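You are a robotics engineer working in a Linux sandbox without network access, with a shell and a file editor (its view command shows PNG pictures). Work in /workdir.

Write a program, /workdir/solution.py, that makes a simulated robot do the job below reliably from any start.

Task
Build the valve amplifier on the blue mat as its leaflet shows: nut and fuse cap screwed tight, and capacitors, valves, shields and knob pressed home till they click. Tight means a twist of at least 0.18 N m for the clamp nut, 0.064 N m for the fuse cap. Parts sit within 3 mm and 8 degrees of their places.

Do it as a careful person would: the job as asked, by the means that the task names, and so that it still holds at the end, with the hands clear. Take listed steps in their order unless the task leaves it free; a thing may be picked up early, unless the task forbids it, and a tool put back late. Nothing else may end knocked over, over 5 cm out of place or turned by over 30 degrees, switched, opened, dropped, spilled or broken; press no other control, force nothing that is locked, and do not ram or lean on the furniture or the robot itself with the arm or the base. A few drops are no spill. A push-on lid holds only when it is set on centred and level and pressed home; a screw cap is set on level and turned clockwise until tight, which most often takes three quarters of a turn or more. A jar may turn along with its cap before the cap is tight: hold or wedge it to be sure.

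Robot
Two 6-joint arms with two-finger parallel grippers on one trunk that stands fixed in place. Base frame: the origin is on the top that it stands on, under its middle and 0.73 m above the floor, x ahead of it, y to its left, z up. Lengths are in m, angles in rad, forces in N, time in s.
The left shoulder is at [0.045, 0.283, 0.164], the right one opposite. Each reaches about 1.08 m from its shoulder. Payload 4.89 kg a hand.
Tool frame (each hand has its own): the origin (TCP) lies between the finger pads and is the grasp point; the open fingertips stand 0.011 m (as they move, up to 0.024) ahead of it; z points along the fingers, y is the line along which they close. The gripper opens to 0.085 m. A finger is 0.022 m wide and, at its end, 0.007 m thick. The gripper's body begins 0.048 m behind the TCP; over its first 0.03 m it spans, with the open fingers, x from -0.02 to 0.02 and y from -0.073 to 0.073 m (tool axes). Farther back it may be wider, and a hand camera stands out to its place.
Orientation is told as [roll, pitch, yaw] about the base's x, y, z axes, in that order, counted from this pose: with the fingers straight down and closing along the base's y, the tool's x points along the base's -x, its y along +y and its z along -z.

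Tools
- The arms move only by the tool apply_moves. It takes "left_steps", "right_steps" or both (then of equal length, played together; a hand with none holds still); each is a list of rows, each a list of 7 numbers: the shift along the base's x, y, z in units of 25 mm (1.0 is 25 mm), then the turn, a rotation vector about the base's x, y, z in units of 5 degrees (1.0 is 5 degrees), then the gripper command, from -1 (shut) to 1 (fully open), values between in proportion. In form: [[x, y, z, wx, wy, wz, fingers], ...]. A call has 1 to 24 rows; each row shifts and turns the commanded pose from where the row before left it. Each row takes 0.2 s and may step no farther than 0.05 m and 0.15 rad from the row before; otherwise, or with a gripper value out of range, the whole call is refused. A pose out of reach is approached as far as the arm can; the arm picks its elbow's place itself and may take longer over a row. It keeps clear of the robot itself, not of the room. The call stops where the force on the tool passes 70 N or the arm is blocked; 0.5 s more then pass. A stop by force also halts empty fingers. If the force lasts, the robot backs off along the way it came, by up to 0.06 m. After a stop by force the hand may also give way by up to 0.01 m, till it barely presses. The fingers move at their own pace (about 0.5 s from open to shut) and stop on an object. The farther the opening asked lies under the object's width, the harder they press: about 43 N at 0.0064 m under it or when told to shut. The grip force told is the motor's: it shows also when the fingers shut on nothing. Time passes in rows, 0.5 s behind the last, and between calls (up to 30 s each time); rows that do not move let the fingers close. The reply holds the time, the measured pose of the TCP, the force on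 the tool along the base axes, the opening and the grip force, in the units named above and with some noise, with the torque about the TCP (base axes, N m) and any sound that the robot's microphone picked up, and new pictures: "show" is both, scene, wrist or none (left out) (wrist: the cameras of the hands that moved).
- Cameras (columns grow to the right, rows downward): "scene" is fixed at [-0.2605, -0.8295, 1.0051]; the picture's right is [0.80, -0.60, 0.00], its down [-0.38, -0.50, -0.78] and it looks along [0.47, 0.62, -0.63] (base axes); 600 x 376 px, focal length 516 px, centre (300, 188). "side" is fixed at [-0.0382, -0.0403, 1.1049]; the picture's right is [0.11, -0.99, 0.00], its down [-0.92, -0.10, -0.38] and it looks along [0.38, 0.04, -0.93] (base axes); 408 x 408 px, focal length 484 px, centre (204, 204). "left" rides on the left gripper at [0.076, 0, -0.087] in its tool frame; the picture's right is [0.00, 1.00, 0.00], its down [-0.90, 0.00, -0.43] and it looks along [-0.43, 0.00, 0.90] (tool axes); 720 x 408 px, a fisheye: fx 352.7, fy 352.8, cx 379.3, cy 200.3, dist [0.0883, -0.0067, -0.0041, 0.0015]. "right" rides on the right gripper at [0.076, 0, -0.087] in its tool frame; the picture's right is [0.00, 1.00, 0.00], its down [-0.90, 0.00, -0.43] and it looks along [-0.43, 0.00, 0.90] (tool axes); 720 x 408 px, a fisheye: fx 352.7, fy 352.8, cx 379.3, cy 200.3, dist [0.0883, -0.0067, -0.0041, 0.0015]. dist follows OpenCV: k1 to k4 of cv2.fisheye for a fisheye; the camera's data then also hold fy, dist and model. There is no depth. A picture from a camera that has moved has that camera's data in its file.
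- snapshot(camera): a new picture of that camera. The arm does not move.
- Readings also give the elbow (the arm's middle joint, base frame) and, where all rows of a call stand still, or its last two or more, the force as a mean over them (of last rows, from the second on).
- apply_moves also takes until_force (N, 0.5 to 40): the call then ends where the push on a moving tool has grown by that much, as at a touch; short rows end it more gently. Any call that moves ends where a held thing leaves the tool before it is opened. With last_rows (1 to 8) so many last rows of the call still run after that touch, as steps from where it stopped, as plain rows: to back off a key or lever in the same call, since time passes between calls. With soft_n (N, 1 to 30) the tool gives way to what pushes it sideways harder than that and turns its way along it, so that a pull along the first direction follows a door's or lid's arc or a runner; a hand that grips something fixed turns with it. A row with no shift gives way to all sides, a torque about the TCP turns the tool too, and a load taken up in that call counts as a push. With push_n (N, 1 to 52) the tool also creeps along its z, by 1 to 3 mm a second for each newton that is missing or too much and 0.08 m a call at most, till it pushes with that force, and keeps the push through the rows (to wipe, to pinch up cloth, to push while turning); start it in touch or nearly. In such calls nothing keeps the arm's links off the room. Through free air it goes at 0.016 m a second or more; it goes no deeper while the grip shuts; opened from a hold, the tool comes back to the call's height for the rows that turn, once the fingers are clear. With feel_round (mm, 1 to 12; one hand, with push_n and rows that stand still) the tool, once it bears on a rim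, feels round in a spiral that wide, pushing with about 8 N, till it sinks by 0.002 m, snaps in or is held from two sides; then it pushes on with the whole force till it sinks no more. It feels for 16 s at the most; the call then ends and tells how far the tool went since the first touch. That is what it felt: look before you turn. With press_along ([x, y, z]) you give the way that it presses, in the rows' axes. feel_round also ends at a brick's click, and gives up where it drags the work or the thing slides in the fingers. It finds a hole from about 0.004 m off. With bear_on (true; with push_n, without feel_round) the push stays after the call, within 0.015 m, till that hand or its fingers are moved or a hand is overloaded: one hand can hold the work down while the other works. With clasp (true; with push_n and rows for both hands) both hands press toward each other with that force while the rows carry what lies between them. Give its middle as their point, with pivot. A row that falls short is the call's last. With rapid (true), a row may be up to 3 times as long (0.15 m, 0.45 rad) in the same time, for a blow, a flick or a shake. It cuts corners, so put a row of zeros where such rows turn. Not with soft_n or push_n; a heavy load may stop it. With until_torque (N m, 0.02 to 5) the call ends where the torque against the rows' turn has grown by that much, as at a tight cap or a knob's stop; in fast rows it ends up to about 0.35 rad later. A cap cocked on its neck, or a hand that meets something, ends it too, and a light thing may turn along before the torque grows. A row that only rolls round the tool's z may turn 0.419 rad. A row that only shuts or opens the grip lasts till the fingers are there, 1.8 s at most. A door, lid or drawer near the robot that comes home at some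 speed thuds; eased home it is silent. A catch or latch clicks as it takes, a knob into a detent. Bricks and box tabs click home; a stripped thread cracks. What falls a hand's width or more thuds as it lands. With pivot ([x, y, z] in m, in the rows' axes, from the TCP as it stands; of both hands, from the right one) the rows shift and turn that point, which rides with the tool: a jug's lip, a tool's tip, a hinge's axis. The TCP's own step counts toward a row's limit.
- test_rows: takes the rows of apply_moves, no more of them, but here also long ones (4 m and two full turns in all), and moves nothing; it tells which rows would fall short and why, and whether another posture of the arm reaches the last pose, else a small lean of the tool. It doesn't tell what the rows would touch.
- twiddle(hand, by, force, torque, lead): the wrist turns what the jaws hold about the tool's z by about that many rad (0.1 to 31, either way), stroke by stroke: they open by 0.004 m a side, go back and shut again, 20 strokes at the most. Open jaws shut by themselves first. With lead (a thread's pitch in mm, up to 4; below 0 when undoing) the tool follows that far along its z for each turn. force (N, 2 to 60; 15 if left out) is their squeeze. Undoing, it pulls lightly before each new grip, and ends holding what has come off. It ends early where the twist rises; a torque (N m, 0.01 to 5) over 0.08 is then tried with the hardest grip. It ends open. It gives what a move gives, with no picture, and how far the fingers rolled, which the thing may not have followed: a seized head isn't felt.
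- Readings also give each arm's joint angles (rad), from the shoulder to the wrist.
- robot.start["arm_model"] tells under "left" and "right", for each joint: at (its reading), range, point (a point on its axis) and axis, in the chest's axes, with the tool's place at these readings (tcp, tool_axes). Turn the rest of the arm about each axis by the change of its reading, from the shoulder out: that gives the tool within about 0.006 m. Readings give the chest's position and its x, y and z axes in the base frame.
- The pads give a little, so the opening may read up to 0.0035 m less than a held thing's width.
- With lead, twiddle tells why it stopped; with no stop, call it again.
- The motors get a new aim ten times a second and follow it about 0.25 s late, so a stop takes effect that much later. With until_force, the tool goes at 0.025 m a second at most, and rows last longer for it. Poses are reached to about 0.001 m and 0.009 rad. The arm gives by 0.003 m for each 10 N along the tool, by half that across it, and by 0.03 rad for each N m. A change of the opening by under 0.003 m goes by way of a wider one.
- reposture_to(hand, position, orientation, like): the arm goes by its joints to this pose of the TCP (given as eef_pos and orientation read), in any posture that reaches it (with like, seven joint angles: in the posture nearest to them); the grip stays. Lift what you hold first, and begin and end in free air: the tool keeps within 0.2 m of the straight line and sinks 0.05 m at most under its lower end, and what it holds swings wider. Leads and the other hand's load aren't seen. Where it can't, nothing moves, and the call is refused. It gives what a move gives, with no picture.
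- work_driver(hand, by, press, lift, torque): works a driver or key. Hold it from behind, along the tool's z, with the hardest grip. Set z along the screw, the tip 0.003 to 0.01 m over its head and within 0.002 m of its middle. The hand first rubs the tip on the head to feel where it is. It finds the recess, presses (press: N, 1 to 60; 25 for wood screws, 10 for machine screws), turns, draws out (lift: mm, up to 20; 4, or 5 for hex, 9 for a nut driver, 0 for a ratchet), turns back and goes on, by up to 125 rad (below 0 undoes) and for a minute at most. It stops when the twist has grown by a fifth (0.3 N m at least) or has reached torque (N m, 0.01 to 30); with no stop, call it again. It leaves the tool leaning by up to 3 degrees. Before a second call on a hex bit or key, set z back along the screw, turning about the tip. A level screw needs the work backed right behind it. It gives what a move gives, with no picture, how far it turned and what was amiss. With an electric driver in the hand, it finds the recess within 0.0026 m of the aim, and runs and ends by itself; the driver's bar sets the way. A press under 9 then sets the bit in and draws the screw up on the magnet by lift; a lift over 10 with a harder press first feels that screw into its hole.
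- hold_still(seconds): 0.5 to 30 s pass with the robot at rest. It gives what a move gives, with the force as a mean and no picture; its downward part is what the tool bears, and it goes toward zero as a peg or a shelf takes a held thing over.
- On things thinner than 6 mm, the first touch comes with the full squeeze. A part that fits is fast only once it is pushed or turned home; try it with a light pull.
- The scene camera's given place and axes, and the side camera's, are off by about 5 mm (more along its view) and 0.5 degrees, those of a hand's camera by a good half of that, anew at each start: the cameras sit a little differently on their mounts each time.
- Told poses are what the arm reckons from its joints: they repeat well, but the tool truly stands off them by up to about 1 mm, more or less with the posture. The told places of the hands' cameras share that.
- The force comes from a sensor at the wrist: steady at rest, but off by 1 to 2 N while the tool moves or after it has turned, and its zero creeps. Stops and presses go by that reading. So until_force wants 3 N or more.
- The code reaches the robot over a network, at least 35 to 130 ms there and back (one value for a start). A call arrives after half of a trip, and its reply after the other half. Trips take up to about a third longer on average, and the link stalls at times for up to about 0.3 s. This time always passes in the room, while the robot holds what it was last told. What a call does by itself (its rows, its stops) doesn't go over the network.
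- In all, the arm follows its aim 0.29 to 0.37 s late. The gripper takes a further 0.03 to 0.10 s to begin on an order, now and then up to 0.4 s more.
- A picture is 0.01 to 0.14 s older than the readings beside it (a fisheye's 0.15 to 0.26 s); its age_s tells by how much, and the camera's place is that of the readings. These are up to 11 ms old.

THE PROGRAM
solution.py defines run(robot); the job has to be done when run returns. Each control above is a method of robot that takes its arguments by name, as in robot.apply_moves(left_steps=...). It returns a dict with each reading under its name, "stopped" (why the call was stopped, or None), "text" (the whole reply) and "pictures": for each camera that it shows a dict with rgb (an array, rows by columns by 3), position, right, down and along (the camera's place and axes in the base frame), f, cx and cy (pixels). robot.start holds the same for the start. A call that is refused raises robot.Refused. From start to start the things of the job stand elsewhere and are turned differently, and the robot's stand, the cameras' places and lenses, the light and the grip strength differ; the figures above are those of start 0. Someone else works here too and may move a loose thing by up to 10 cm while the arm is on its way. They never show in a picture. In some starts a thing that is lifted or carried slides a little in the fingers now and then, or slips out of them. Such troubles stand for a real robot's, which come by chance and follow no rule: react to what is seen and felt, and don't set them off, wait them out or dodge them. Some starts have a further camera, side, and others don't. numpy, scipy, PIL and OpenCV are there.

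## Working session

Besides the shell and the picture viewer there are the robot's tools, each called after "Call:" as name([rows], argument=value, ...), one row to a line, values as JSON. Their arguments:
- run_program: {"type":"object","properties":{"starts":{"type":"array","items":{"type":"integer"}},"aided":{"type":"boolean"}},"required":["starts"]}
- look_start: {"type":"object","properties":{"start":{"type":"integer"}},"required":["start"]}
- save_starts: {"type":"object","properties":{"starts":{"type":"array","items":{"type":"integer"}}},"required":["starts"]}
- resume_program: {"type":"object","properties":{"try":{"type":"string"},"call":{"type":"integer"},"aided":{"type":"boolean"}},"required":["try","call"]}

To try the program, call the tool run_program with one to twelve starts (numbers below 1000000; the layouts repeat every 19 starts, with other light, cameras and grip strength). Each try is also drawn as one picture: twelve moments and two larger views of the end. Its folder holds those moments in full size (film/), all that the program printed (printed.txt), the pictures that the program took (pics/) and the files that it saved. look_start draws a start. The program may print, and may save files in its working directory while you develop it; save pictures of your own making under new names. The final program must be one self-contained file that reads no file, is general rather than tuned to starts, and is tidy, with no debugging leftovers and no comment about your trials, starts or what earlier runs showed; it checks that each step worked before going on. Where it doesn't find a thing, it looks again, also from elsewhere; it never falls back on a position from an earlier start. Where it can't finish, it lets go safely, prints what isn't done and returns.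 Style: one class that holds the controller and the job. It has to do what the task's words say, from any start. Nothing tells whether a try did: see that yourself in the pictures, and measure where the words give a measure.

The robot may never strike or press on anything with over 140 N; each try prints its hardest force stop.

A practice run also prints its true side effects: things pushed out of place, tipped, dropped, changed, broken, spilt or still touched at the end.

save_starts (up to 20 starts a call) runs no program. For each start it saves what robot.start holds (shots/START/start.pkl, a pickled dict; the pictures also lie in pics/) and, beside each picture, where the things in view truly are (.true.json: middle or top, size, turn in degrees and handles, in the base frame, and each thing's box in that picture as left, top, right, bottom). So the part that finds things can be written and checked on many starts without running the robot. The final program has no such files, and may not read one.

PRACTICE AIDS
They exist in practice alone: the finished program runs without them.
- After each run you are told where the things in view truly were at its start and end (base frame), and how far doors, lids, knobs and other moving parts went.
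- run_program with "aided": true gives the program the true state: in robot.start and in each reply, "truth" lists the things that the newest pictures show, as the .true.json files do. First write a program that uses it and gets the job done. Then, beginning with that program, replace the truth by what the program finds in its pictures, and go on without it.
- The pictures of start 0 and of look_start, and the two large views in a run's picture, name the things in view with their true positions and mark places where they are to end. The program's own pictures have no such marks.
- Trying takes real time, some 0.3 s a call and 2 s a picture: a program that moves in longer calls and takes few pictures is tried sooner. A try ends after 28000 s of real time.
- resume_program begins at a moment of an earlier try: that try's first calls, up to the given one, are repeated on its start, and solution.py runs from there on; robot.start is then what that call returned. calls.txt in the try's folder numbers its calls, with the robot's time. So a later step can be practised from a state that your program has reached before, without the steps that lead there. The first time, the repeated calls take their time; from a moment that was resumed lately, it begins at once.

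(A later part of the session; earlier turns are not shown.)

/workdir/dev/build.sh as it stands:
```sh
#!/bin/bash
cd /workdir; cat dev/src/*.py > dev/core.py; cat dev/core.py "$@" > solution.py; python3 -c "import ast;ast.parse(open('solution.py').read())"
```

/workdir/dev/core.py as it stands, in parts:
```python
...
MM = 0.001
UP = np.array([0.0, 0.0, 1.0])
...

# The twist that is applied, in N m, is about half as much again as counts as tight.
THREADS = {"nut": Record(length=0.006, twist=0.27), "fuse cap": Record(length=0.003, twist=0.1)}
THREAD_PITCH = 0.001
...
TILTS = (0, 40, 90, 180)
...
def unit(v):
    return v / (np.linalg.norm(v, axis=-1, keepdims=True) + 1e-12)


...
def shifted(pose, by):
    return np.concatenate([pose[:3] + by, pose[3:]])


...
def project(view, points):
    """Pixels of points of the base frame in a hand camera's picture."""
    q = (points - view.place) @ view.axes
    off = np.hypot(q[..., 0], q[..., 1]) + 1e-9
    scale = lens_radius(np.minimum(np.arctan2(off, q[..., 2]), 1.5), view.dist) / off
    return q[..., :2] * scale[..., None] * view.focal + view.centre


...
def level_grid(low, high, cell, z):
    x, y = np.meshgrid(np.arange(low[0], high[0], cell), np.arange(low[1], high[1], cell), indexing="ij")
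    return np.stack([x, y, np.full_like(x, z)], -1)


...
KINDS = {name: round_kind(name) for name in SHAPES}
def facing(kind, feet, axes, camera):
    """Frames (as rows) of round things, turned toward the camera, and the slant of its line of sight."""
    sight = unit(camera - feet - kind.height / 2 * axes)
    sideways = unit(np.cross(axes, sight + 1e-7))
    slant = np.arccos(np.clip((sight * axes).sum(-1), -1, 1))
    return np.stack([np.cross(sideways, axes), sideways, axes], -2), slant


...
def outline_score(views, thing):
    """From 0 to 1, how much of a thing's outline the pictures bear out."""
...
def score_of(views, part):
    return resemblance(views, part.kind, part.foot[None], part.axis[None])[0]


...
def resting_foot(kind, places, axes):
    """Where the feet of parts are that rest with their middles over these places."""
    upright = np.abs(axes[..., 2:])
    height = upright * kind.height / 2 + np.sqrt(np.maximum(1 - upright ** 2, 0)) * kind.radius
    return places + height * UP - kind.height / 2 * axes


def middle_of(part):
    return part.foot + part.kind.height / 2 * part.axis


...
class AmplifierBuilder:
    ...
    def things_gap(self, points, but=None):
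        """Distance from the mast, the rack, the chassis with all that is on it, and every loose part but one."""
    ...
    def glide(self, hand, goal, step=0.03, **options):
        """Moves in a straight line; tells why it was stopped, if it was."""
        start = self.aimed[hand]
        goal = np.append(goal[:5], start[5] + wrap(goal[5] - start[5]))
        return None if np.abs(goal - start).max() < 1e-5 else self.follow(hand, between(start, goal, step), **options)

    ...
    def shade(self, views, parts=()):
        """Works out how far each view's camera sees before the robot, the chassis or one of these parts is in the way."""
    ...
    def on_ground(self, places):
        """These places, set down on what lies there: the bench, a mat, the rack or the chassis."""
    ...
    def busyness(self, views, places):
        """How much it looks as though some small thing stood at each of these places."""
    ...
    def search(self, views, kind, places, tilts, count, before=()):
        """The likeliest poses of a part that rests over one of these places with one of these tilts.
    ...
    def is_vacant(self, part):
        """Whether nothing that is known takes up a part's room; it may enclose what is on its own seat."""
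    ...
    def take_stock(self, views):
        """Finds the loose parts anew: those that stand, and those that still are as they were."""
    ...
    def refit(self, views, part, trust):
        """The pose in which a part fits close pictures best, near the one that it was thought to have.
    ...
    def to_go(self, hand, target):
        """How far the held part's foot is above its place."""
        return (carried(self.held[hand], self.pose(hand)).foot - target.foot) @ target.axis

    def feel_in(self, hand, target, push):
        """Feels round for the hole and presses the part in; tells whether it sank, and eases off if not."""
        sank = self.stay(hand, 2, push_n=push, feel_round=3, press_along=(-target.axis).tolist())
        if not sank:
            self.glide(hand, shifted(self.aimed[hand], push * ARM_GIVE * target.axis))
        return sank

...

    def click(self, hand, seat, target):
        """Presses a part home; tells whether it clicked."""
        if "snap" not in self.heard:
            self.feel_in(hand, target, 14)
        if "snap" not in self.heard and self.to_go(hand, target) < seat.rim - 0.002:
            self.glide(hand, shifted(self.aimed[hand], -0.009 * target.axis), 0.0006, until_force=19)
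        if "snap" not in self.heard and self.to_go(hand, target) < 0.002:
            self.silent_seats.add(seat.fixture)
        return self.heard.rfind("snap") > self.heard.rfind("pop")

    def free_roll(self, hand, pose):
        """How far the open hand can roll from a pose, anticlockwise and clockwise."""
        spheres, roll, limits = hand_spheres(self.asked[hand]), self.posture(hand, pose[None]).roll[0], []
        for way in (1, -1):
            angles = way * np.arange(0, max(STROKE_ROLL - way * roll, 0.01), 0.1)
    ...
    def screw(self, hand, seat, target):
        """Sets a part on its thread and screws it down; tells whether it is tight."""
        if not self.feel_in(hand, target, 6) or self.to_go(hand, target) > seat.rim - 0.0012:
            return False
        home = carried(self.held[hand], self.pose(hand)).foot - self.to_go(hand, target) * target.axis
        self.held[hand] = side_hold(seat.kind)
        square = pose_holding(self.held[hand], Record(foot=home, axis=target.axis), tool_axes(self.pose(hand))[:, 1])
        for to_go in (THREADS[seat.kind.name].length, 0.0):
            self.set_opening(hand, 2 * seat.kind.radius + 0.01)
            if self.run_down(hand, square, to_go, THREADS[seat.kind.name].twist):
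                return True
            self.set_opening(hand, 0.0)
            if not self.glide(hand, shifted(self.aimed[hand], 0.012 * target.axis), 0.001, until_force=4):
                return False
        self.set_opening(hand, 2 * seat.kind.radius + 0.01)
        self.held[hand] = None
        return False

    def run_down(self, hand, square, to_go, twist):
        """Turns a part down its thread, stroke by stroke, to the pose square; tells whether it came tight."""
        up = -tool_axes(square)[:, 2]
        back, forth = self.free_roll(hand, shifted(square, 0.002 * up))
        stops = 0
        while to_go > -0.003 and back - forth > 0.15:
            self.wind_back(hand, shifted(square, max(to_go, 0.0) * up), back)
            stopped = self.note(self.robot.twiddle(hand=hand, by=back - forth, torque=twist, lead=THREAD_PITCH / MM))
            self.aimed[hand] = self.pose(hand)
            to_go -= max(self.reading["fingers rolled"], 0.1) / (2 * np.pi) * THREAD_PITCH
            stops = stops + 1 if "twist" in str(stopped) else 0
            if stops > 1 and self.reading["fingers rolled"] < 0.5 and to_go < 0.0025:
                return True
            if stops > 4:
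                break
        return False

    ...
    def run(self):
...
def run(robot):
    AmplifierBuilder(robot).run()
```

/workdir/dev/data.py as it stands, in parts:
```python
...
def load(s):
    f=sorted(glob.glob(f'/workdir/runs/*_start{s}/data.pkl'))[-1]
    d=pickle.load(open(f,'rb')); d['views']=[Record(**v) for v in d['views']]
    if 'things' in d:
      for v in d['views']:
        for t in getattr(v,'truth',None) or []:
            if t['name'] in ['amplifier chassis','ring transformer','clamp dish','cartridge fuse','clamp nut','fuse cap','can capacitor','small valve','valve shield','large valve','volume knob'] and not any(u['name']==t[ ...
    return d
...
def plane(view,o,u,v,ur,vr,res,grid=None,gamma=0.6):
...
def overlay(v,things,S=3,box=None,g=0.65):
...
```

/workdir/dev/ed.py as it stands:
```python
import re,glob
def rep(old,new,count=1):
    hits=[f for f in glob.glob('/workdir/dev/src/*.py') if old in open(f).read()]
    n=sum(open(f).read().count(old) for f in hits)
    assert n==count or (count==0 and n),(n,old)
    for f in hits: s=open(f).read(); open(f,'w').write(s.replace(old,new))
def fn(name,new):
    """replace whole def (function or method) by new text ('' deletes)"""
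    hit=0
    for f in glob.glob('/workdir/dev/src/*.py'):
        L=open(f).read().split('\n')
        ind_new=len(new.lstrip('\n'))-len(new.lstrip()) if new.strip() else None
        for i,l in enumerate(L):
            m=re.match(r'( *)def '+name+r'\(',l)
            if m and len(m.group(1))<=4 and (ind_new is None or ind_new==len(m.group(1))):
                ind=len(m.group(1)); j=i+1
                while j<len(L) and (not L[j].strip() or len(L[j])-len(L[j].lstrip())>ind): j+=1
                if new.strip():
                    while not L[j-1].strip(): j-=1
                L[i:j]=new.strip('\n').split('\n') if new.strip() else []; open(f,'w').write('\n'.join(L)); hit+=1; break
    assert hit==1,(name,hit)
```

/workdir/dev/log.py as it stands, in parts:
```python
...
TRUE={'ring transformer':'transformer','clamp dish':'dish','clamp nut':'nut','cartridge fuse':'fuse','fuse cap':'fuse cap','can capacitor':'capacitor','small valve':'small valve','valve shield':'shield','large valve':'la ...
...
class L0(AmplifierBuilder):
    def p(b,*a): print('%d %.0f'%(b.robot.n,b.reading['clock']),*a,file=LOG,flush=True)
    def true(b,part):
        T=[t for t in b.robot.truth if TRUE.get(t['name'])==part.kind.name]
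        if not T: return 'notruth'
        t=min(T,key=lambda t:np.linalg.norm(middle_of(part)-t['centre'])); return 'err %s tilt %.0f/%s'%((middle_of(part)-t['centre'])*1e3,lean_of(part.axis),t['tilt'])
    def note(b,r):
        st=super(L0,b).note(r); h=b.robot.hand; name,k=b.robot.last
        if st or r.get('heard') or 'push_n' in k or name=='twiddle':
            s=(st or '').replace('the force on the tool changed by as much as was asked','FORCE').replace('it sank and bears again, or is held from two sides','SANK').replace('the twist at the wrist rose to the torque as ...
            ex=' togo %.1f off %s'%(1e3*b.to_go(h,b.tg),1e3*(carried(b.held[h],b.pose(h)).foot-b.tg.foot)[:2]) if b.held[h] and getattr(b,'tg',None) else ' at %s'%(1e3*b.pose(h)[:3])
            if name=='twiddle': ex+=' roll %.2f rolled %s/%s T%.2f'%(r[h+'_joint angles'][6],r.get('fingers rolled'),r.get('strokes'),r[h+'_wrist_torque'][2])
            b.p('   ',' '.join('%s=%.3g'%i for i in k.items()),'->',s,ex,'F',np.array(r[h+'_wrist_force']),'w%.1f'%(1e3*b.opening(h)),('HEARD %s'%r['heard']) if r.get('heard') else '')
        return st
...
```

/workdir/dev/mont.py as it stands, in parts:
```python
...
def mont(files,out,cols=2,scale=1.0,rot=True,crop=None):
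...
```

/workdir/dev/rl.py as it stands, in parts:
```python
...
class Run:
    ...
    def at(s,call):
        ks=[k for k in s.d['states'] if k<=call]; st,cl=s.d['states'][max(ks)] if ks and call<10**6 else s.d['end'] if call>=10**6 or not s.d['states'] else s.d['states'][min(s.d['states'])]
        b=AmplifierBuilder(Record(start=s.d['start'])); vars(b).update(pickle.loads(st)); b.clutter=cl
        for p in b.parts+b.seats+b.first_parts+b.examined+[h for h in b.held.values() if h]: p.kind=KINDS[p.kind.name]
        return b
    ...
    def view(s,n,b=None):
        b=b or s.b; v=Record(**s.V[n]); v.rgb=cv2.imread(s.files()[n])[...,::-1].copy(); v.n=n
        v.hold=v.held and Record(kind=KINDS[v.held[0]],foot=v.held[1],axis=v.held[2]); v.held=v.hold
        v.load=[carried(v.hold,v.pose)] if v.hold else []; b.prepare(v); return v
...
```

```bash
cd /workdir/dev
python3 - <<'EOF'
from ed import *
rep('''# The twist that is applied, in N m, is about half as much again as counts as tight.
THREADS = {"nut": Record(length=0.006, twist=0.27), "fuse cap": Record(length=0.003, twist=0.1)}''','''# Twists in N m: the least that will do where the fingers slip, and the one aimed at. Both are more than tight.
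THREADS = {"nut": Record(length=0.006, twists=(0.2, 0.28)), "fuse cap": Record(length=0.003, twists=(0.09, 0.13))}''')
rep("self.run_down(hand, square, to_go, THREADS[seat.kind.name].twist)","self.run_down(hand, square, to_go, THREADS[seat.kind.name].twists)")
rep("def run_down(self, hand, square, to_go, twist):","def run_down(self, hand, square, to_go, twists):")
rep("while to_go > -0.003 and back","while to_go > -0.004 and back")
rep('''            stopped = self.note(self.robot.twiddle(''','''            twist = float(np.interp(to_go, (-0.0025, -0.001), twists))
            stopped = self.note(self.robot.twiddle(''')
fn('rest','''
    def push_down(self, hand, target, step, force):
        """Moves the held part straight toward its place until it bears with this force."""
        way = -(self.to_go(hand, target) + 0.008) * target.axis
        self.glide(hand, shifted(self.aimed[hand], way), step, until_force=force)

    def rest(self, hand, seat, target):
        """Lowers a part onto its place; tells whether it is down."""
        for _ in range(2):
            self.push_down(hand, target, 0.0012, 3)
            if self.to_go(hand, target) < 0.003:
                break
            self.feel_in(hand, target, 7)
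        return -0.005 < self.to_go(hand, target) < 0.007
''')
fn('click','''
    def click(self, hand, seat, target):
        """Presses a part home; tells whether it clicked.

        A shield that is down is not felt round with, since that would work its valve loose.
        """
        if "snap" not in self.heard:
            self.push_down(hand, target, 0.0007, 8 + 2 * min(seat.misfits, 3))
        if "snap" not in self.heard and (seat.kind.name != "shield" or self.to_go(hand, target) > 0.003):
            self.feel_in(hand, target, 14 + 2 * min(seat.misfits, 3))
        if "snap" not in self.heard and self.to_go(hand, target) < 0.003:
            self.silent_seats.add(seat.fixture)
        return self.heard.rfind("snap") > self.heard.rfind("pop")
''')
EOF
cd ..; dev/build.sh dev/log.py; grep -B3 -A12 "togo 9.1" runs/022_start70/log.txt | cut -c1-200
```

```text
424 1049   picked w28.1 g29
428 1055   chassis v 63 True moved [-0.   0.5] s0.58 err [-0.5  1.4] hold err [-0.6 -0.3  9.5] tilt 0/1
430 1058     until_force=3 -> FORCE  togo 10.3 off [-0.3 -0.3] F [ 1.6 -3.9 -5.9] w27.6 HEARD snap
431 1076     push_n=14 feel_round=3 ->   togo 9.1 off [-0.3  0.1] F [ -0.9 -18.6   4.1] w27.6 
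432 1077     drift left [-0.7  0.  -3.6  0.   0.   0. ]
434 1080     drift left [0.4 5.  0.3 0.  8.  0. ]
434 1080   INSTALLED ('large valve', 106, -33, 0)
434 1080 PICK knob [ 480.9 -187.2    2.1] left direct (x0.0 z28.6 a0.0) risk 0.4
441 1095   locate v [64, 65] moved [0.1 0.3 0.1] s0.78 err [-0.   0.1 -0.3] tilt 0/0 cpu 0 
446 1103   picked w27.6 g29
450 1108   chassis v 66 True moved [-0.8  0.6] s0.56 err [-0.3  0.9] hold err [-0.5  0.8  0.3] tilt 0/0
453 1114     push_n=14 feel_round=3 -> SANK  togo -0.7 off [-1.2  0.4] F [-0.4  0.2  1.3] w27.6 HEARD snap
455 1117   INSTALLED ('knob', 0, -40, 3)
```

Call:
run_program(starts=[114,115,116,119,120,122,125,127])

```text
start 114: the program ran to its end; ended at 1065 s after 438 calls; force stops 0; side effects: none; picture: runs/033_start114/film.png
truly, at the start (base frame, m): amplifier chassis middle [0.291, 0.045, 0.046], turned -90.0 degrees; ring transformer middle [0.32, 0.387, 0.014], turned 177.0 degrees; clamp dish middle [0.454, 0.249, 0.007], turned 122.0 degrees; cartridge fuse middle [0.431, -0.065, 0.022], turned -90.0 degrees; clamp nut middle [0.32, 0.238, 0.012], turned 121.0 degrees; fuse cap middle [0.087, -0.037, 0.013], turned -77.0 degrees; can capacitor middle [0.154, -0.004, 0.021], turned -8.0 degrees; can capacitor middle [0.406, -0.25, 0.023], turned 170.0 degrees; small valve middle [0.449, -0.129, 0.028], turned 9.0 degrees; small valve middle [0.492, -0.025, 0.028], turned -3.0 degrees; valve shield middle [0.171, 0.171, 0.022], turned 45.0 degrees; valve shield middle [0.074, -0.094, 0.022], turned 178.0 degrees; large valve middle [0.39, -0.064, 0.039], turned -109.0 degrees; large valve middle [0.374, 0.249, 0.039], turned -2.0 degrees; volume knob middle [0.38, -0.174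, 0.011], turned -56.0 degrees; amplifier leaflet middle [0.63, 0.045, 0.133], turned -90.0 degrees
truly, at the end (base frame, m): amplifier chassis middle [0.291, 0.045, 0.046], turned -90.0 degrees; ring transformer middle [0.321, 0.033, 0.061], turned 118.0 degrees; clamp dish middle [0.321, 0.032, 0.079], turned 56.0 degrees; clamp nut middle [0.321, 0.033, 0.088], turned 62.0 degrees; fuse cap middle [0.326, -0.055, 0.07], turned -115.0 degrees; can capacitor middle [0.329, 0.155, 0.068], turned 66.0 degrees; can capacitor middle [0.329, 0.107, 0.068], turned 161.0 degrees; small valve middle [0.258, 0.095, 0.073], turned 23.0 degrees; small valve middle [0.258, -0.005, 0.073], turned -42.0 degrees; valve shield middle [0.258, 0.095, 0.069], turned 69.0 degrees; valve shield middle [0.258, -0.005, 0.069], turned 101.0 degrees; large valve middle [0.258, 0.151, 0.084], turned -149.0 degrees; large valve middle [0.258, -0.061, 0.084], turned -49.0 degrees; volume knob middle [0.251, 0.045, 0.059], turned -70.0 degrees
The amplifier is built.
cpu 73

start 115: the program ran to its end; ended at 1112 s after 445 calls; force stops 0; side effects: none; picture: runs/033_start115/film.png
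truly, at the start (base frame, m): amplifier chassis middle [0.291, 0.095, 0.046], turned -90.0 degrees; ring transformer middle [0.228, 0.443, 0.014], turned -49.0 degrees; clamp dish middle [0.289, 0.3, 0.007], turned -73.0 degrees; cartridge fuse middle [0.431, -0.015, 0.022], turned -90.0 degrees; clamp nut middle [0.437, 0.29, 0.012], turned 50.0 degrees; fuse cap middle [0.161, 0.083, 0.013], turned 56.0 degrees; can capacitor middle [0.269, -0.165, 0.023], turned -52.0 degrees; can capacitor middle [0.113, 0.031, 0.021], turned -155.0 degrees; small valve middle [0.347, 0.346, 0.028], turned 160.0 degrees; small valve middle [0.292, -0.08, 0.028], turned 119.0 degrees; valve shield middle [0.357, -0.101, 0.024], turned 30.0 degrees; valve shield middle [0.486, 0.079, 0.024], turned -152.0 degrees; large valve middle [0.393, 0.107, 0.039], turned -135.0 degrees; large valve middle [0.158, 0.3, 0.037], turned 99.0 degrees; volume knob middle [0.484, -0.068, 0.011], turned -2.0 degrees; amplifier leaflet middle [0.636, 0.057, 0.133], turned -91.0 degrees
truly, at the end (base frame, m): amplifier chassis middle [0.291, 0.093, 0.046], turned -91.0 degrees; ring transformer middle [0.321, 0.08, 0.061], turned -58.0 degrees; clamp dish middle [0.32, 0.08, 0.079], turned -85.0 degrees; clamp nut middle [0.321, 0.08, 0.088], turned 4.0 degrees; fuse cap middle [0.325, -0.008, 0.07], turned -45.0 degrees; can capacitor middle [0.33, 0.154, 0.068], turned -21.0 degrees; can capacitor middle [0.331, 0.202, 0.068], turned -138.0 degrees; small valve middle [0.259, 0.143, 0.073], turned 147.0 degrees; small valve middle [0.257, 0.043, 0.073], turned 81.0 degrees; valve shield middle [0.259, 0.143, 0.069], turned 60.0 degrees; valve shield middle [0.257, 0.043, 0.069], turned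 -121.0 degrees; large valve middle [0.26, 0.199, 0.084], turned -82.0 degrees; large valve middle [0.257, -0.013, 0.084], turned 58.0 degrees; volume knob middle [0.251, 0.093, 0.059], turned 41.0 degrees
The amplifier is built.
cpu 77

start 116: the program ran to its end; ended at 1077 s after 427 calls; force stops 0; side effects: none; picture: runs/033_start116/film.png
truly, at the start (base frame, m): amplifier chassis middle [0.317, 0.133, 0.046], turned -91.0 degrees; ring transformer middle [0.15, 0.158, 0.014], turned 116.0 degrees; clamp dish middle [0.272, 0.338, 0.007], turned 59.0 degrees; cartridge fuse middle [0.431, -0.015, 0.022], turned -90.0 degrees; clamp nut middle [0.415, 0.33, 0.012], turned 18.0 degrees; fuse cap middle [0.408, -0.2, 0.015], turned -66.0 degrees; can capacitor middle [0.388, -0.069, 0.023], turned -4.0 degrees; can capacitor middle [0.113, -0.028, 0.021], turned -116.0 degrees; small valve middle [0.47, 0.267, 0.028], turned 167.0 degrees; small valve middle [0.115, 0.028, 0.026], turned 10.0 degrees; valve shield middle [0.323, -0.109, 0.024], turned -41.0 degrees; valve shield middle [0.233, -0.192, 0.024], turned -120.0 degrees; large valve middle [0.428, 0.432, 0.037], turned 89.0 degrees; large valve middle [0.469, 0.19, 0.039], turned 88.0 degrees; volume knob middle [0.118, -0.164, 0.009], turned 24.0 degrees; amplifier leaflet middle [0.627, 0.166, 0.133], turned -92.0 degrees
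truly, at the end (base frame, m): amplifier chassis middle [0.317, 0.132, 0.046], turned -91.0 degrees; ring transformer middle [0.346, 0.119, 0.061], turned 139.0 degrees; clamp dish middle [0.347, 0.12, 0.079], turned 39.0 degrees; clamp nut middle [0.347, 0.12, 0.088], turned -31.0 degrees; fuse cap middle [0.35, 0.032, 0.07], turned -19.0 degrees; can capacitor middle [0.356, 0.194, 0.068], turned -8.0 degrees; can capacitor middle [0.357, 0.241, 0.068], turned -19.0 degrees; small valve middle [0.283, 0.083, 0.073], turned -155.0 degrees; small valve middle [0.285, 0.183, 0.073], turned -111.0 degrees; valve shield middle [0.285, 0.183, 0.069], turned -21.0 degrees; valve shield middle [0.283, 0.083, 0.069], turned -158.0 degrees; large valve middle [0.282, 0.027, 0.084], turned 16.0 degrees; large valve middle [0.286, 0.239, 0.084], turned 106.0 degrees; volume knob middle [0.277, 0.133, 0.059], turned 35.0 degrees
The amplifier is built.
cpu 73

start 119: the program ran to its end; ended at 1280 s after 530 calls; force stops 0; side effects: none; picture: runs/033_start119/film.png
truly, at the start (base frame, m): amplifier chassis middle [0.241, 0.145, 0.046], turned -90.0 degrees; ring transformer middle [0.098, 0.157, 0.014], turned -55.0 degrees; clamp dish middle [0.346, 0.348, 0.007], turned -97.0 degrees; cartridge fuse middle [0.381, 0.035, 0.022], turned -90.0 degrees; clamp nut middle [0.197, 0.387, 0.012], turned -114.0 degrees; fuse cap middle [0.418, -0.022, 0.015], turned -72.0 degrees; can capacitor middle [0.309, -0.147, 0.023], turned 18.0 degrees; can capacitor middle [-0.027, 0.08, 0.021], turned -137.0 degrees; small valve middle [0.346, 0.252, 0.028], turned 50.0 degrees; small valve middle [0.219, 0.338, 0.028], turned -126.0 degrees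; valve shield middle [0.085, 0.004, 0.022], turned 161.0 degrees; valve shield middle [0.22, -0.079, 0.024], turned -7.0 degrees; large valve middle [0.279, 0.377, 0.039], turned -132.0 degrees; large valve middle [0.298, 0.472, 0.037], turned -57.0 degrees; volume knob middle [0.429, 0.27, 0.011], turned -106.0 degrees; amplifier leaflet middle [0.576, 0.124, 0.133], turned -92.0 degrees
truly, at the end (base frame, m): amplifier chassis middle [0.241, 0.145, 0.046], turned -90.0 degrees; ring transformer middle [0.27, 0.132, 0.061], turned -35.0 degrees; clamp dish middle [0.27, 0.132, 0.079], turned -70.0 degrees; cartridge fuse middle [0.276, 0.044, 0.063], turned -11.0 degrees; clamp nut middle [0.271, 0.132, 0.088], turned 49.0 degrees; fuse cap middle [0.275, 0.044, 0.07], turned -29.0 degrees; can capacitor middle [0.279, 0.254, 0.068], turned 87.0 degrees; can capacitor middle [0.279, 0.206, 0.068], turned -120.0 degrees; small valve middle [0.208, 0.195, 0.073], turned 6.0 degrees; small valve middle [0.208, 0.095, 0.073], turned -137.0 degrees; valve shield middle [0.208, 0.195, 0.069], turned -112.0 degrees; valve shield middle [0.208, 0.095, 0.069], turned 13.0 degrees; large valve middle [0.208, 0.251, 0.084], turned -52.0 degrees; large valve middle [0.207, 0.039, 0.084], turned -153.0 degrees; volume knob middle [0.201, 0.145, 0.059], turned -177.0 degrees
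The amplifier is built.
cpu 103

start 120: the program ran to its end; ended at 1022 s after 417 calls; force stops 0; side effects: none; picture: runs/033_start120/film.png
truly, at the start (base frame, m): amplifier chassis middle [0.256, -0.004, 0.046], turned -87.0 degrees; ring transformer middle [0.064, 0.11, 0.014], turned -120.0 degrees; clamp dish middle [0.379, 0.234, 0.007], turned -170.0 degrees; cartridge fuse middle [0.381, -0.115, 0.022], turned -90.0 degrees; clamp nut middle [0.309, 0.225, 0.012], turned -56.0 degrees; fuse cap middle [0.367, -0.297, 0.015], turned 170.0 degrees; can capacitor middle [0.214, -0.215, 0.023], turned 9.0 degrees; can capacitor middle [0.097, -0.184, 0.021], turned 64.0 degrees; small valve middle [0.375, -0.203, 0.028], turned -29.0 degrees; small valve middle [0.43, 0.101, 0.028], turned 37.0 degrees; valve shield middle [0.146, -0.238, 0.024], turned -160.0 degrees; valve shield middle [0.116, -0.053, 0.022], turned 81.0 degrees; large valve middle [0.235, 0.19, 0.039], turned -97.0 degrees; large valve middle [0.058, -0.066, 0.037], turned -112.0 degrees; volume knob middle [0.279, -0.241, 0.011], turned -129.0 degrees; amplifier leaflet middle [0.586, -0.008, 0.133], turned -89.0 degrees
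truly, at the end (base frame, m): amplifier chassis middle [0.256, -0.004, 0.046], turned -87.0 degrees; ring transformer middle [0.287, -0.014, 0.061], turned -107.0 degrees; clamp dish middle [0.286, -0.014, 0.079], turned -174.0 degrees; clamp nut middle [0.287, -0.014, 0.088], turned -130.0 degrees; fuse cap middle [0.296, -0.102, 0.07], turned 112.0 degrees; can capacitor middle [0.289, 0.108, 0.068], turned 41.0 degrees; can capacitor middle [0.291, 0.06, 0.068], turned 52.0 degrees; small valve middle [0.221, 0.044, 0.073], turned -48.0 degrees; small valve middle [0.226, -0.055, 0.073], turned 65.0 degrees; valve shield middle [0.221, 0.044, 0.069], turned 127.0 degrees; valve shield middle [0.226, -0.055, 0.069], turned -47.0 degrees; large valve middle [0.218, 0.1, 0.084], turned -104.0 degrees; large valve middle [0.229, -0.111, 0.084], turned -172.0 degrees; volume knob middle [0.216, -0.006, 0.059], turned -83.0 degrees
The amplifier is built.
cpu 70

start 122: the program ran to its end; ended at 1104 s after 455 calls; force stops 0; side effects: none; picture: runs/033_start122/film.png
truly, at the start (base frame, m): amplifier chassis middle [0.267, 0.099, 0.046], turned -85.0 degrees; ring transformer middle [0.127, 0.058, 0.015], turned -8.0 degrees; clamp dish middle [0.115, 0.257, 0.005], turned -10.0 degrees; cartridge fuse middle [0.381, -0.015, 0.022], turned -90.0 degrees; clamp nut middle [0.326, 0.32, 0.012], turned -175.0 degrees; fuse cap middle [0.439, 0.134, 0.015], turned -130.0 degrees; can capacitor middle [0.421, -0.131, 0.023], turned -45.0 degrees; can capacitor middle [0.063, -0.121, 0.021], turned -3.0 degrees; small valve middle [0.428, 0.193, 0.028], turned 172.0 degrees; small valve middle [0.263, -0.094, 0.028], turned 132.0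 degrees; valve shield middle [0.141, -0.065, 0.023], turned 57.0 degrees; valve shield middle [0.299, -0.19, 0.024], turned -156.0 degrees; large valve middle [0.425, -0.032, 0.039], turned -114.0 degrees; large valve middle [0.21, -0.111, 0.039], turned -88.0 degrees; volume knob middle [0.118, -0.133, 0.009], turned 33.0 degrees; keypad leaflet middle [0.58, -0.47, 0.133], turned -90.0 degrees
truly, at the end (base frame, m): amplifier chassis middle [0.267, 0.098, 0.046], turned -85.0 degrees; ring transformer middle [0.297, 0.088, 0.061], turned -21.0 degrees; clamp dish middle [0.298, 0.089, 0.079], turned -35.0 degrees; clamp nut middle [0.297, 0.089, 0.088], turned 136.0 degrees; fuse cap middle [0.31, 0.001, 0.07], turned 171.0 degrees; can capacitor middle [0.296, 0.211, 0.068], turned 13.0 degrees; can capacitor middle [0.299, 0.163, 0.068], turned 24.0 degrees; small valve middle [0.238, 0.046, 0.073], turned -148.0 degrees; small valve middle [0.23, 0.145, 0.073], turned 150.0 degrees; valve shield middle [0.23, 0.145, 0.069], turned 120.0 degrees; valve shield middle [0.238, 0.046, 0.069], turned -90.0 degrees; large valve middle [0.225, 0.201, 0.084], turned -87.0 degrees; large valve middle [0.242, -0.01, 0.084], turned -70.0 degrees; volume knob middle [0.227, 0.095, 0.059], turned 33.0 degrees
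The amplifier is built.
cpu 76

start 125: the program ran to its end; ended at 1185 s after 497 calls; force stops 0; side effects: none; picture: runs/033_start125/film.png
truly, at the start (base frame, m): amplifier chassis middle [0.297, 0.058, 0.046], turned -90.0 degrees; ring transformer middle [0.314, 0.256, 0.016], turned -151.0 degrees; clamp dish middle [0.406, 0.355, 0.005], turned -87.0 degrees; cartridge fuse middle [0.431, -0.065, 0.022], turned -90.0 degrees; clamp nut middle [0.238, 0.251, 0.012], turned 169.0 degrees; fuse cap middle [0.202, -0.263, 0.015], turned 179.0 degrees; can capacitor middle [0.107, -0.125, 0.021], turned -162.0 degrees; can capacitor middle [0.352, -0.124, 0.023], turned 46.0 degrees; small valve middle [0.092, -0.001, 0.026], turned 40.0 degrees; small valve middle [0.485, 0.022, 0.028], turned 95.0 degrees; valve shield middle [0.492, -0.052, 0.024], turned 149.0 degrees; valve shield middle [0.508, -0.212, 0.024], turned 143.0 degrees; large valve middle [0.108, 0.128, 0.037], turned -67.0 degrees; large valve middle [0.467, -0.128, 0.039], turned -127.0 degrees; volume knob middle [0.438, -0.189, 0.011], turned 144.0 degrees; amplifier leaflet middle [0.63, 0.045, 0.133], turned -90.0 degrees
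truly, at the end (base frame, m): amplifier chassis middle [0.297, 0.058, 0.046], turned -90.0 degrees; ring transformer middle [0.327, 0.046, 0.061], turned 98.0 degrees; clamp dish middle [0.327, 0.046, 0.079], turned -138.0 degrees; cartridge fuse middle [0.331, -0.042, 0.063], turned -137.0 degrees; clamp nut middle [0.327, 0.046, 0.088], turned 109.0 degrees; fuse cap middle [0.331, -0.042, 0.07], turned -116.0 degrees; can capacitor middle [0.336, 0.168, 0.068], turned -132.0 degrees; can capacitor middle [0.335, 0.12, 0.068], turned 32.0 degrees; small valve middle [0.264, 0.108, 0.073], turned 1.0 degrees; small valve middle [0.263, 0.008, 0.073], turned 111.0 degrees; valve shield middle [0.264, 0.108, 0.069], turned -176.0 degrees; valve shield middle [0.263, 0.008, 0.069], turned -164.0 degrees; large valve middle [0.263, -0.048, 0.084], turned -88.0 degrees; large valve middle [0.265, 0.164, 0.084], turned -62.0 degrees; volume knob middle [0.257, 0.058, 0.059], turned 179.0 degrees
The amplifier is built.
cpu 101

start 127: the program ran to its end; ended at 3573 s after 1516 calls; force stops 0; side effects: none; picture: runs/033_start127/film.png
truly, at the start (base frame, m): amplifier chassis middle [0.295, 0.019, 0.046], turned -88.0 degrees; ring transformer middle [0.118, 0.114, 0.014], turned 170.0 degrees; clamp dish middle [0.277, 0.384, 0.005], turned -118.0 degrees; cartridge fuse middle [0.431, -0.065, 0.022], turned -90.0 degrees; clamp nut middle [0.04, 0.178, 0.01], turned -13.0 degrees; fuse cap middle [0.15, -0.012, 0.013], turned -134.0 degrees; can capacitor middle [0.185, 0.044, 0.021], turned 175.0 degrees; can capacitor middle [0.489, -0.112, 0.023], turned -21.0 degrees; small valve middle [0.385, 0.095, 0.012], turned -96.0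 degrees; small valve middle [0.235, -0.175, 0.028], turned -63.0 degrees; valve shield middle [0.414, -0.158, 0.024], turned 0.0 degrees; valve shield middle [0.353, -0.248, 0.024], turned 127.0 degrees; large valve middle [0.431, 0.243, 0.039], turned -12.0 degrees; large valve middle [0.361, 0.371, 0.037], turned 25.0 degrees; volume knob middle [0.481, -0.187, 0.011], turned -98.0 degrees; amplifier leaflet middle [0.639, 0.069, 0.133], turned -90.0 degrees
truly, at the end (base frame, m): amplifier chassis middle [0.295, 0.018, 0.046], turned -88.0 degrees; ring transformer middle [0.326, 0.008, 0.061], turned 163.0 degrees; clamp dish middle [0.326, 0.008, 0.079], turned -114.0 degrees; clamp nut middle [0.326, 0.008, 0.088], turned -96.0 degrees; fuse cap middle [0.334, -0.08, 0.07], turned -178.0 degrees; can capacitor middle [0.329, 0.13, 0.068], turned 158.0 degrees; can capacitor middle [0.331, 0.082, 0.068], turned 1.0 degrees; small valve middle [0.385, 0.095, 0.012], turned -96.0 degrees; small valve middle [0.26, 0.067, 0.073], turned -48.0 degrees; valve shield middle [0.414, -0.158, 0.024], turned 0.0 degrees; valve shield middle [0.353, -0.248, 0.024], turned 127.0 degrees; large valve middle [0.431, 0.243, 0.039], turned -12.0 degrees; large valve middle [0.361, 0.371, 0.037], turned 25.0 degrees; volume knob middle [0.481, -0.187, 0.011], turned -98.0 degrees
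Not fitted: small valve, shield, shield, large valve, large valve, knob
cpu 927
```

```bash
cd /workdir; cat > dev/ls.sh <<'EOF'
for d in /workdir/runs/$1*; do echo "== ${d##*/} snaps $(grep -c "HEARD.*snap" $d/log.txt) examines $(grep -c examine $d/log.txt)"; grep -E "FAIL|GONE|pop|thud|CRASH|PRESSED|left the|drift|crack|MISFIT" $d/log.txt | grep -v "MISFIT ('shield', -50" | cut -c1-170 | head -${2:-12}; done
EOF
sh dev/ls.sh 033; grep examine runs/033_start127/log.txt | head -12 | cut -c1-150; cd dev; cat > u7.py <<'EOF'
from rl import *
R=Run(127); b=R.at(0); b.parts=[]; vs=[R.view(n,b) for n,v in enumerate(R.V[:20]) if 'survey' in v['tag'] and 'examine' not in v['tag']]
b.shade(vs); b.take_stock(vs); P=np.array([0.385,0.095,0.012]); k=KINDS['small valve']
places=b.on_ground(level_grid(P-0.01,P+0.011,0.004,0)).reshape(-1,3)
print('busy',b.busyness(vs,places).reshape(6,6)); print('gap',b.things_gap(places+0.008*UP).min())
G=b.search(vs,k,places,TILTS,4)
for g in G: print(middle_of(g),g.axis,'%.2f'%g.score,b.is_vacant(g))
g=min(G,key=lambda g:np.linalg.norm(middle_of(g)-P)); print(['%.2f'%score_of([v],g) for v in vs]); print(['%.2f'%outline_score([v],g) for v in vs])
mont([overlay(v,[g],3,(project(v,P),45)) for v in vs],'/workdir/pics/a.png',6,rot=False)
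EOF
rm -f ../pics/a.png; OMP_NUM_THREADS=1 python3 u7.py
```

```text
== 033_start114 snaps 9 examines 0
== 033_start115 snaps 9 examines 0
126 268     drift right [ 0.  -0.8 -2.4  0.   1.  -1. ]
126 268   MISFIT ('nut', 12, 30, 31)
172 503   PICKFAIL w20.8 g0
== 033_start116 snaps 9 examines 0
== 033_start119 snaps 9 examines 0
357 938   PICKFAIL w41.9 g0
== 033_start120 snaps 9 examines 0
== 033_start122 snaps 9 examines 0
69 142   PICKFAIL w70.4 g0
== 033_start125 snaps 9 examines 0
73 145      -> the held thing left the tool  at [313.  255.4 127.6] F [-0.5 -0.7 -0.7] w0.0 
73 145   PICKFAIL w0.0 g24
== 033_start127 snaps 3 examines 72
154 326   PICKFAIL w69.9 g0
1411 3336   PICKFAIL w35.0 g0
1423 3363   PICKFAIL w34.6 g0
1434 3384   PICKFAIL w65.4 g0
1445 3405   PICKFAIL w34.6 g0
1456 3428   PICKFAIL w34.6 g0
1469 3460   PICKFAIL w65.4 g0
1478 3483   PICKFAIL w65.4 g0
1490 3512   PICKFAIL w34.6 g0
1499 3538   PICKFAIL w65.4 g0
1507 3553   PICKFAIL w35.0 g0
1514 3567   locate v [389, 390] GONE 
70 146   examine v 19 3 small valve [410.   92.4  12.4] 90 s0.24 -> [409.8  91.6  12.4] s0.27 notruth
80 167   examine v 22 3 small valve [429.1 104.7  19.6] 40 s0.20 -> [423.9 101.4  12.3] s0.08 notruth
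90 187   examine v 25 3 small valve [361.1 393.7   0. ] 0 s0.19 -> [359.8 392.1  -0. ] s0.11 notruth
100 208   examine v 28 3 small valve [ 321.7 -214.     8.6] 40 s0.16 -> [ 337.3 -244.2    8.7] s0.08 notruth
110 231   examine v 31 3 small valve [ 240.7 -350.5    8.6] 40 s0.26 -> [ 237.2 -348.8    8.6] s0.28 notruth
119 247   examine v 34 3 small valve [ 378.8 -214.2    8.6] 40 s0.14 -> [ 381.2 -221.7   12.3] s0.12 notruth
129 268   examine v 37 3 small valve [ 274.4 -344.7   12.3] 90 s0.24 -> [ 275.6 -343.4   12.3] s0.08 notruth
139 288   examine v 40 3 small valve [ 240.5 -283.9   12.2] 90 s0.24 -> [ 235.4 -288.7    8.6] s0.23 notruth
213 473   examine v 59 3 small valve [ 258.6 -347.6   53. ] 180 s0.32 -> [ 241.  -350.9    8.6] s0.24 notruth
223 495   examine v 62 3 small valve [ 258.3 -298.6   53. ] 180 s0.31 -> [ 257.5 -299.2   53. ] s0.08 notruth
233 515   examine v 65 3 small valve [261.8 -35.4  53.6] 40 s0.13 -> [262.2 -38.2  53.5] s0.13 notruth
243 536   examine v 68 3 small valve [433.5 165.9  19.6] 40 s0.13 -> [432.1 169.1  19.6] s0.11 notruth
busy [[0.3  0.32 0.34 0.35 0.34 0.31]
 [0.29 0.31 0.32 0.32 0.31 0.29]
 [0.27 0.28 0.29 0.29 0.28 0.26]
 [0.27 0.29 0.3  0.29 0.28 0.26]
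 [0.29 0.31 0.32 0.32 0.3  0.27]
 [0.32 0.35 0.36 0.35 0.34 0.31]]
gap 0.015801173948422235
[0.39 0.09 0.01] [-1.    0.01  0.  ] 0.19 True
[0.38 0.09 0.03] [-0.64  0.04  0.77] 0.12 True
[0.37 0.09 0.01] [0.96 0.26 0.  ] 0.13 False
[0.37 0.09 0.01] [ 1.    0.09 -0.  ] 0.13 False
['0.00', '0.19', '0.18', '0.23', '0.00', '0.17', '0.00', '0.21', '0.14', '0.00', '0.00', '0.02', '0.07', '0.29', '0.08', '0.27', '0.19']
['0.19', '0.19', '0.19', '0.24', '0.00', '0.18', '0.12', '0.22', '0.14', '0.00', '0.00', '0.02', '0.07', '0.29', '0.09', '0.27', '0.20']
```

View /workdir/pics/a.png

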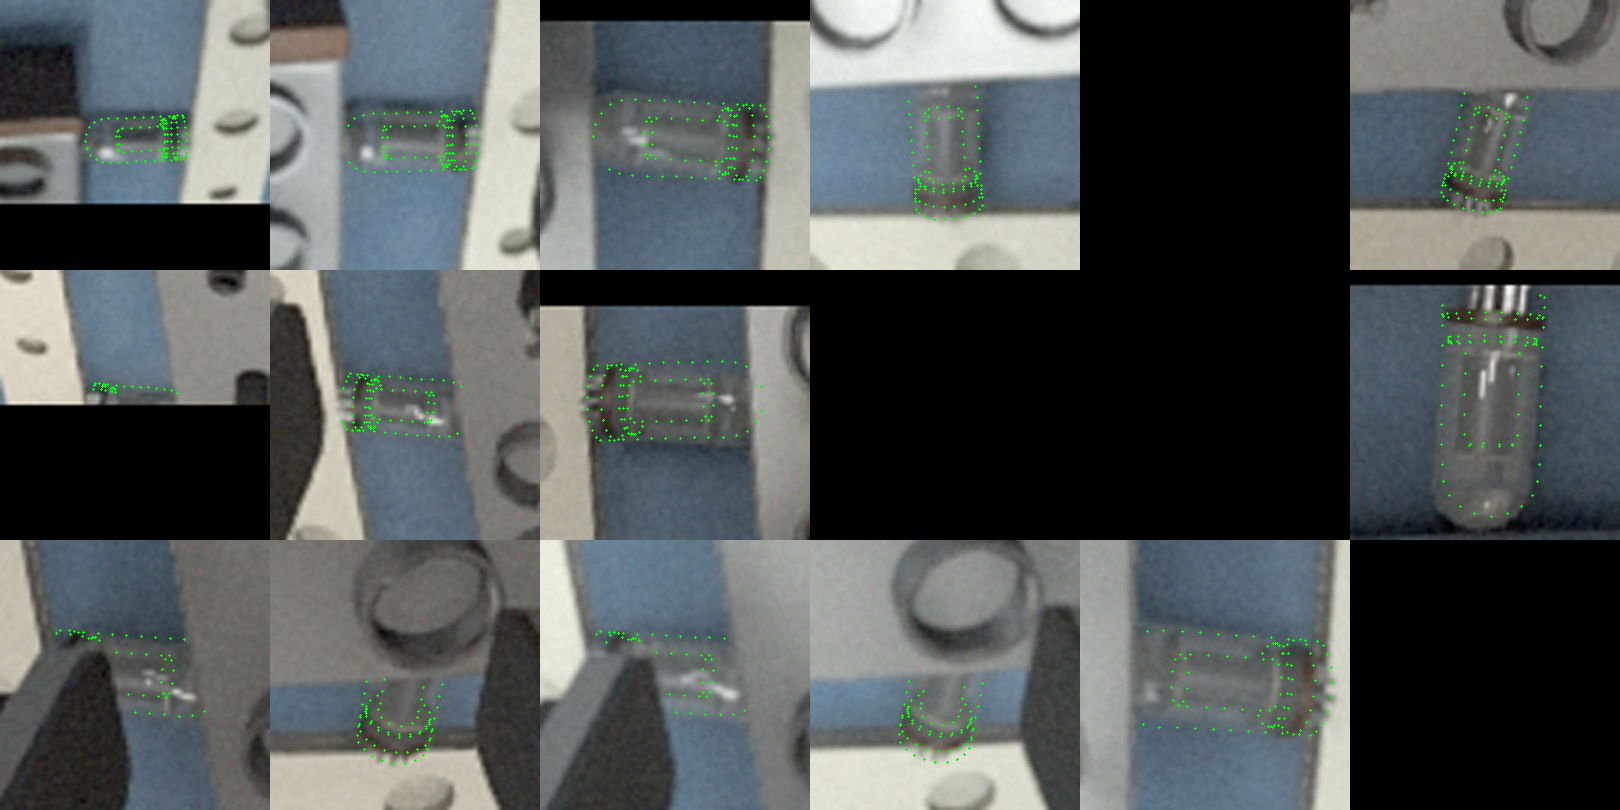

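```bash
cd /workdir/dev; cat > ex.py <<'EOF'
from rl import *
import re
def examines(pattern='0[23][2-9]*'):
    out=[]
    for d in sorted(glob.glob('/workdir/runs/'+pattern)):
        if not os.path.exists(d+'/log.pkl'): continue
        for l in open(d+'/log.txt'):
            m=re.match(r'(\d+) \d+ +examine v (\d+) (\d+) ([a-z ]+) \[(.*?)\] (\d+) s(\S+) -> \[(.*?)\] s(\S+)',l)
            if m and int(m.group(3)): out.append(Record(run=os.path.basename(d),call=int(m.group(1)),ns=range(int(m.group(2)),int(m.group(2))+int(m.group(3))),name=m.group(4),foot=np.array(m.group(8).split(),float)*MM,old=float(m.group(9))))
    return out
EXTRA={'033_start127':[dict(name='small valve',centre=[0.385,0.095,0.012],tilt=90)]}
def aim_point(vs):
    A=sum(np.eye(3)-np.outer(v.told_axes[:,2],v.told_axes[:,2]) for v in vs); y=sum((np.eye(3)-np.outer(v.told_axes[:,2],v.told_axes[:,2]))@v.told_place for v in vs)
    return np.linalg.solve(A,y)
def collect(run):
    R=Run(run); out=[]
    for e in [e for e in E if e.run==run and len(e.ns)>1]:
        b=R.at(e.call); vs=[R.view(n,b) for n in e.ns]; P=aim_point(vs); k=KINDS[e.name]
        if any(o.name==e.name and np.linalg.norm(o.P-P)<0.012 for o in out): continue
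        b.parts=[p for p in b.parts if p.kind is not k or np.linalg.norm(middle_of(p)-P)>0.03]
        T=[t for t in (vs[-1].truth or EXTRA.get(run,[])) if TRUE.get(t['name'])==e.name and np.linalg.norm(P-t['centre'])<0.025]
        g=b.refit(vs,Record(kind=k,foot=resting_foot(k,b.on_ground(P),UP),axis=UP),0)
        e.P,e.true,e.foot,e.axis,e.score=P,T and T[0],g.foot,g.axis,g.score; out.append(e)
    return out
if __name__=='__main__':
    E=[e for e in examines() if 'valve' in e.name]
    from multiprocessing import Pool
    out=sum(Pool(2).map(collect,sorted({e.run for e in E}),1),[]); pickle.dump(out,open('ex.pkl','wb'))
    for e in out:
        if e.true: print(e.run,e.name,e.true['tilt'],'%.2f %.2f'%(e.old,e.score),'%.1f'%(1e3*np.linalg.norm(e.foot+KINDS[e.name].height/2*e.axis-e.true['centre'])))
    print('false',sorted(round(float(e.score),2) for e in out if not e.true)[::-1])
EOF
time OMP_NUM_THREADS=1 python3 ex.py
cat > u8.py <<'EOF'
from ex import *
E=[e for e in pickle.load(open('ex.pkl','rb')) if e.true and abs(e.true['tilt']-90)<5 and np.linalg.norm(e.foot+KINDS[e.name].height/2*e.axis-e.true['centre'])<0.003]
ims=[]; acc={}
for e in E:
    R=Run(e.run); b=R.at(e.call); vs=[R.view(n,b) for n in e.ns]; k=KINDS[e.name]
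    v=min(vs,key=lambda v:abs(unit(v.place-e.foot-k.height/2*e.axis)@e.axis)); F,sl=facing(k,e.foot[None],e.axis[None],v.place)
    im=plane(v,e.foot,F[0,1],e.axis,(-0.02,0.02),(-0.004,0.078),0.0002,0.01); cv2.putText(im,'%s %d'%(e.run[9:],np.degrees(sl[0])),(40,12),0,.45,(255,255,255)); ims.append(im)
mont(ims,'/workdir/pics/a.png',7,rot=False)
EOF
rm -f ../pics/a.png; OMP_NUM_THREADS=1 python3 u8.py
```

```text
022_start64 small valve 90 0.46 0.46 1.4
022_start66 small valve 91 0.36 0.34 26.3
022_start67 small valve 40 0.48 0.47 1.7
022_start70 small valve 91 0.42 0.41 2.1
022_start72 large valve 91 0.49 0.49 1.0
022_start74 small valve 91 0.50 0.52 0.5
023_start77 small valve 0 0.47 0.47 1.5
023_start78 small valve 0 0.62 0.64 1.6
023_start80 large valve 91 0.38 0.38 1.0
023_start80 small valve 0 0.56 0.55 1.2
023_start84 small valve 90 0.46 0.45 1.2
023_start84 small valve 89 0.45 0.45 0.6
023_start87 small valve 0 0.56 0.51 1.0
023_start91 large valve 91 0.50 0.50 1.5
024_start102 small valve 90 0.47 0.48 0.5
024_start104 small valve 91 0.33 0.36 1.2
024_start105 small valve 40 0.41 0.41 1.5
024_start105 small valve 91 0.38 0.38 0.4
024_start105 small valve 0 0.05 0.04 17.1
024_start110 large valve 91 0.51 0.51 1.9
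024_start99 large valve 91 0.41 0.41 2.0
033_start127 small valve 90 0.27 0.27 0.9
033_start127 small valve 90 0.11 0.21 3.5
false [0.55, 0.38, 0.31, 0.29, 0.29, 0.28, 0.28, 0.28, 0.27, 0.27, 0.27, 0.26, 0.25, 0.25, 0.25, 0.24, 0.23, 0.23, 0.22, 0.21, 0.21, 0.21, 0.2, 0.2, 0.19, 0.19, 0.19, 0.18, 0.18, 0.18, 0.18, 0.17, 0.17, 0.16, 0.16, 0.16, 0.15, 0.15, 0.15, 0.15, 0.14, 0.14, 0.13, 0.13, 0.13, 0.12, 0.12, 0.12, 0.11, 0.11, 0.11, 0.11, 0.1, 0.1, 0.1, 0.1, 0.1, 0.1, 0.09, 0.09, 0.08, 0.08, 0.08, 0.08, 0.07, 0.07, 0.07, 0.06, 0.04, 0.04, 0.02, 0.01, 0.01, 0.01, 0.0, 0.0, -0.01, -0.01, -0.01, -0.01, -0.02, -0.03, -0.03, -0.04, -0.08]
real	1m33.840s
user	2m5.635s
sys	0m0.752s
```

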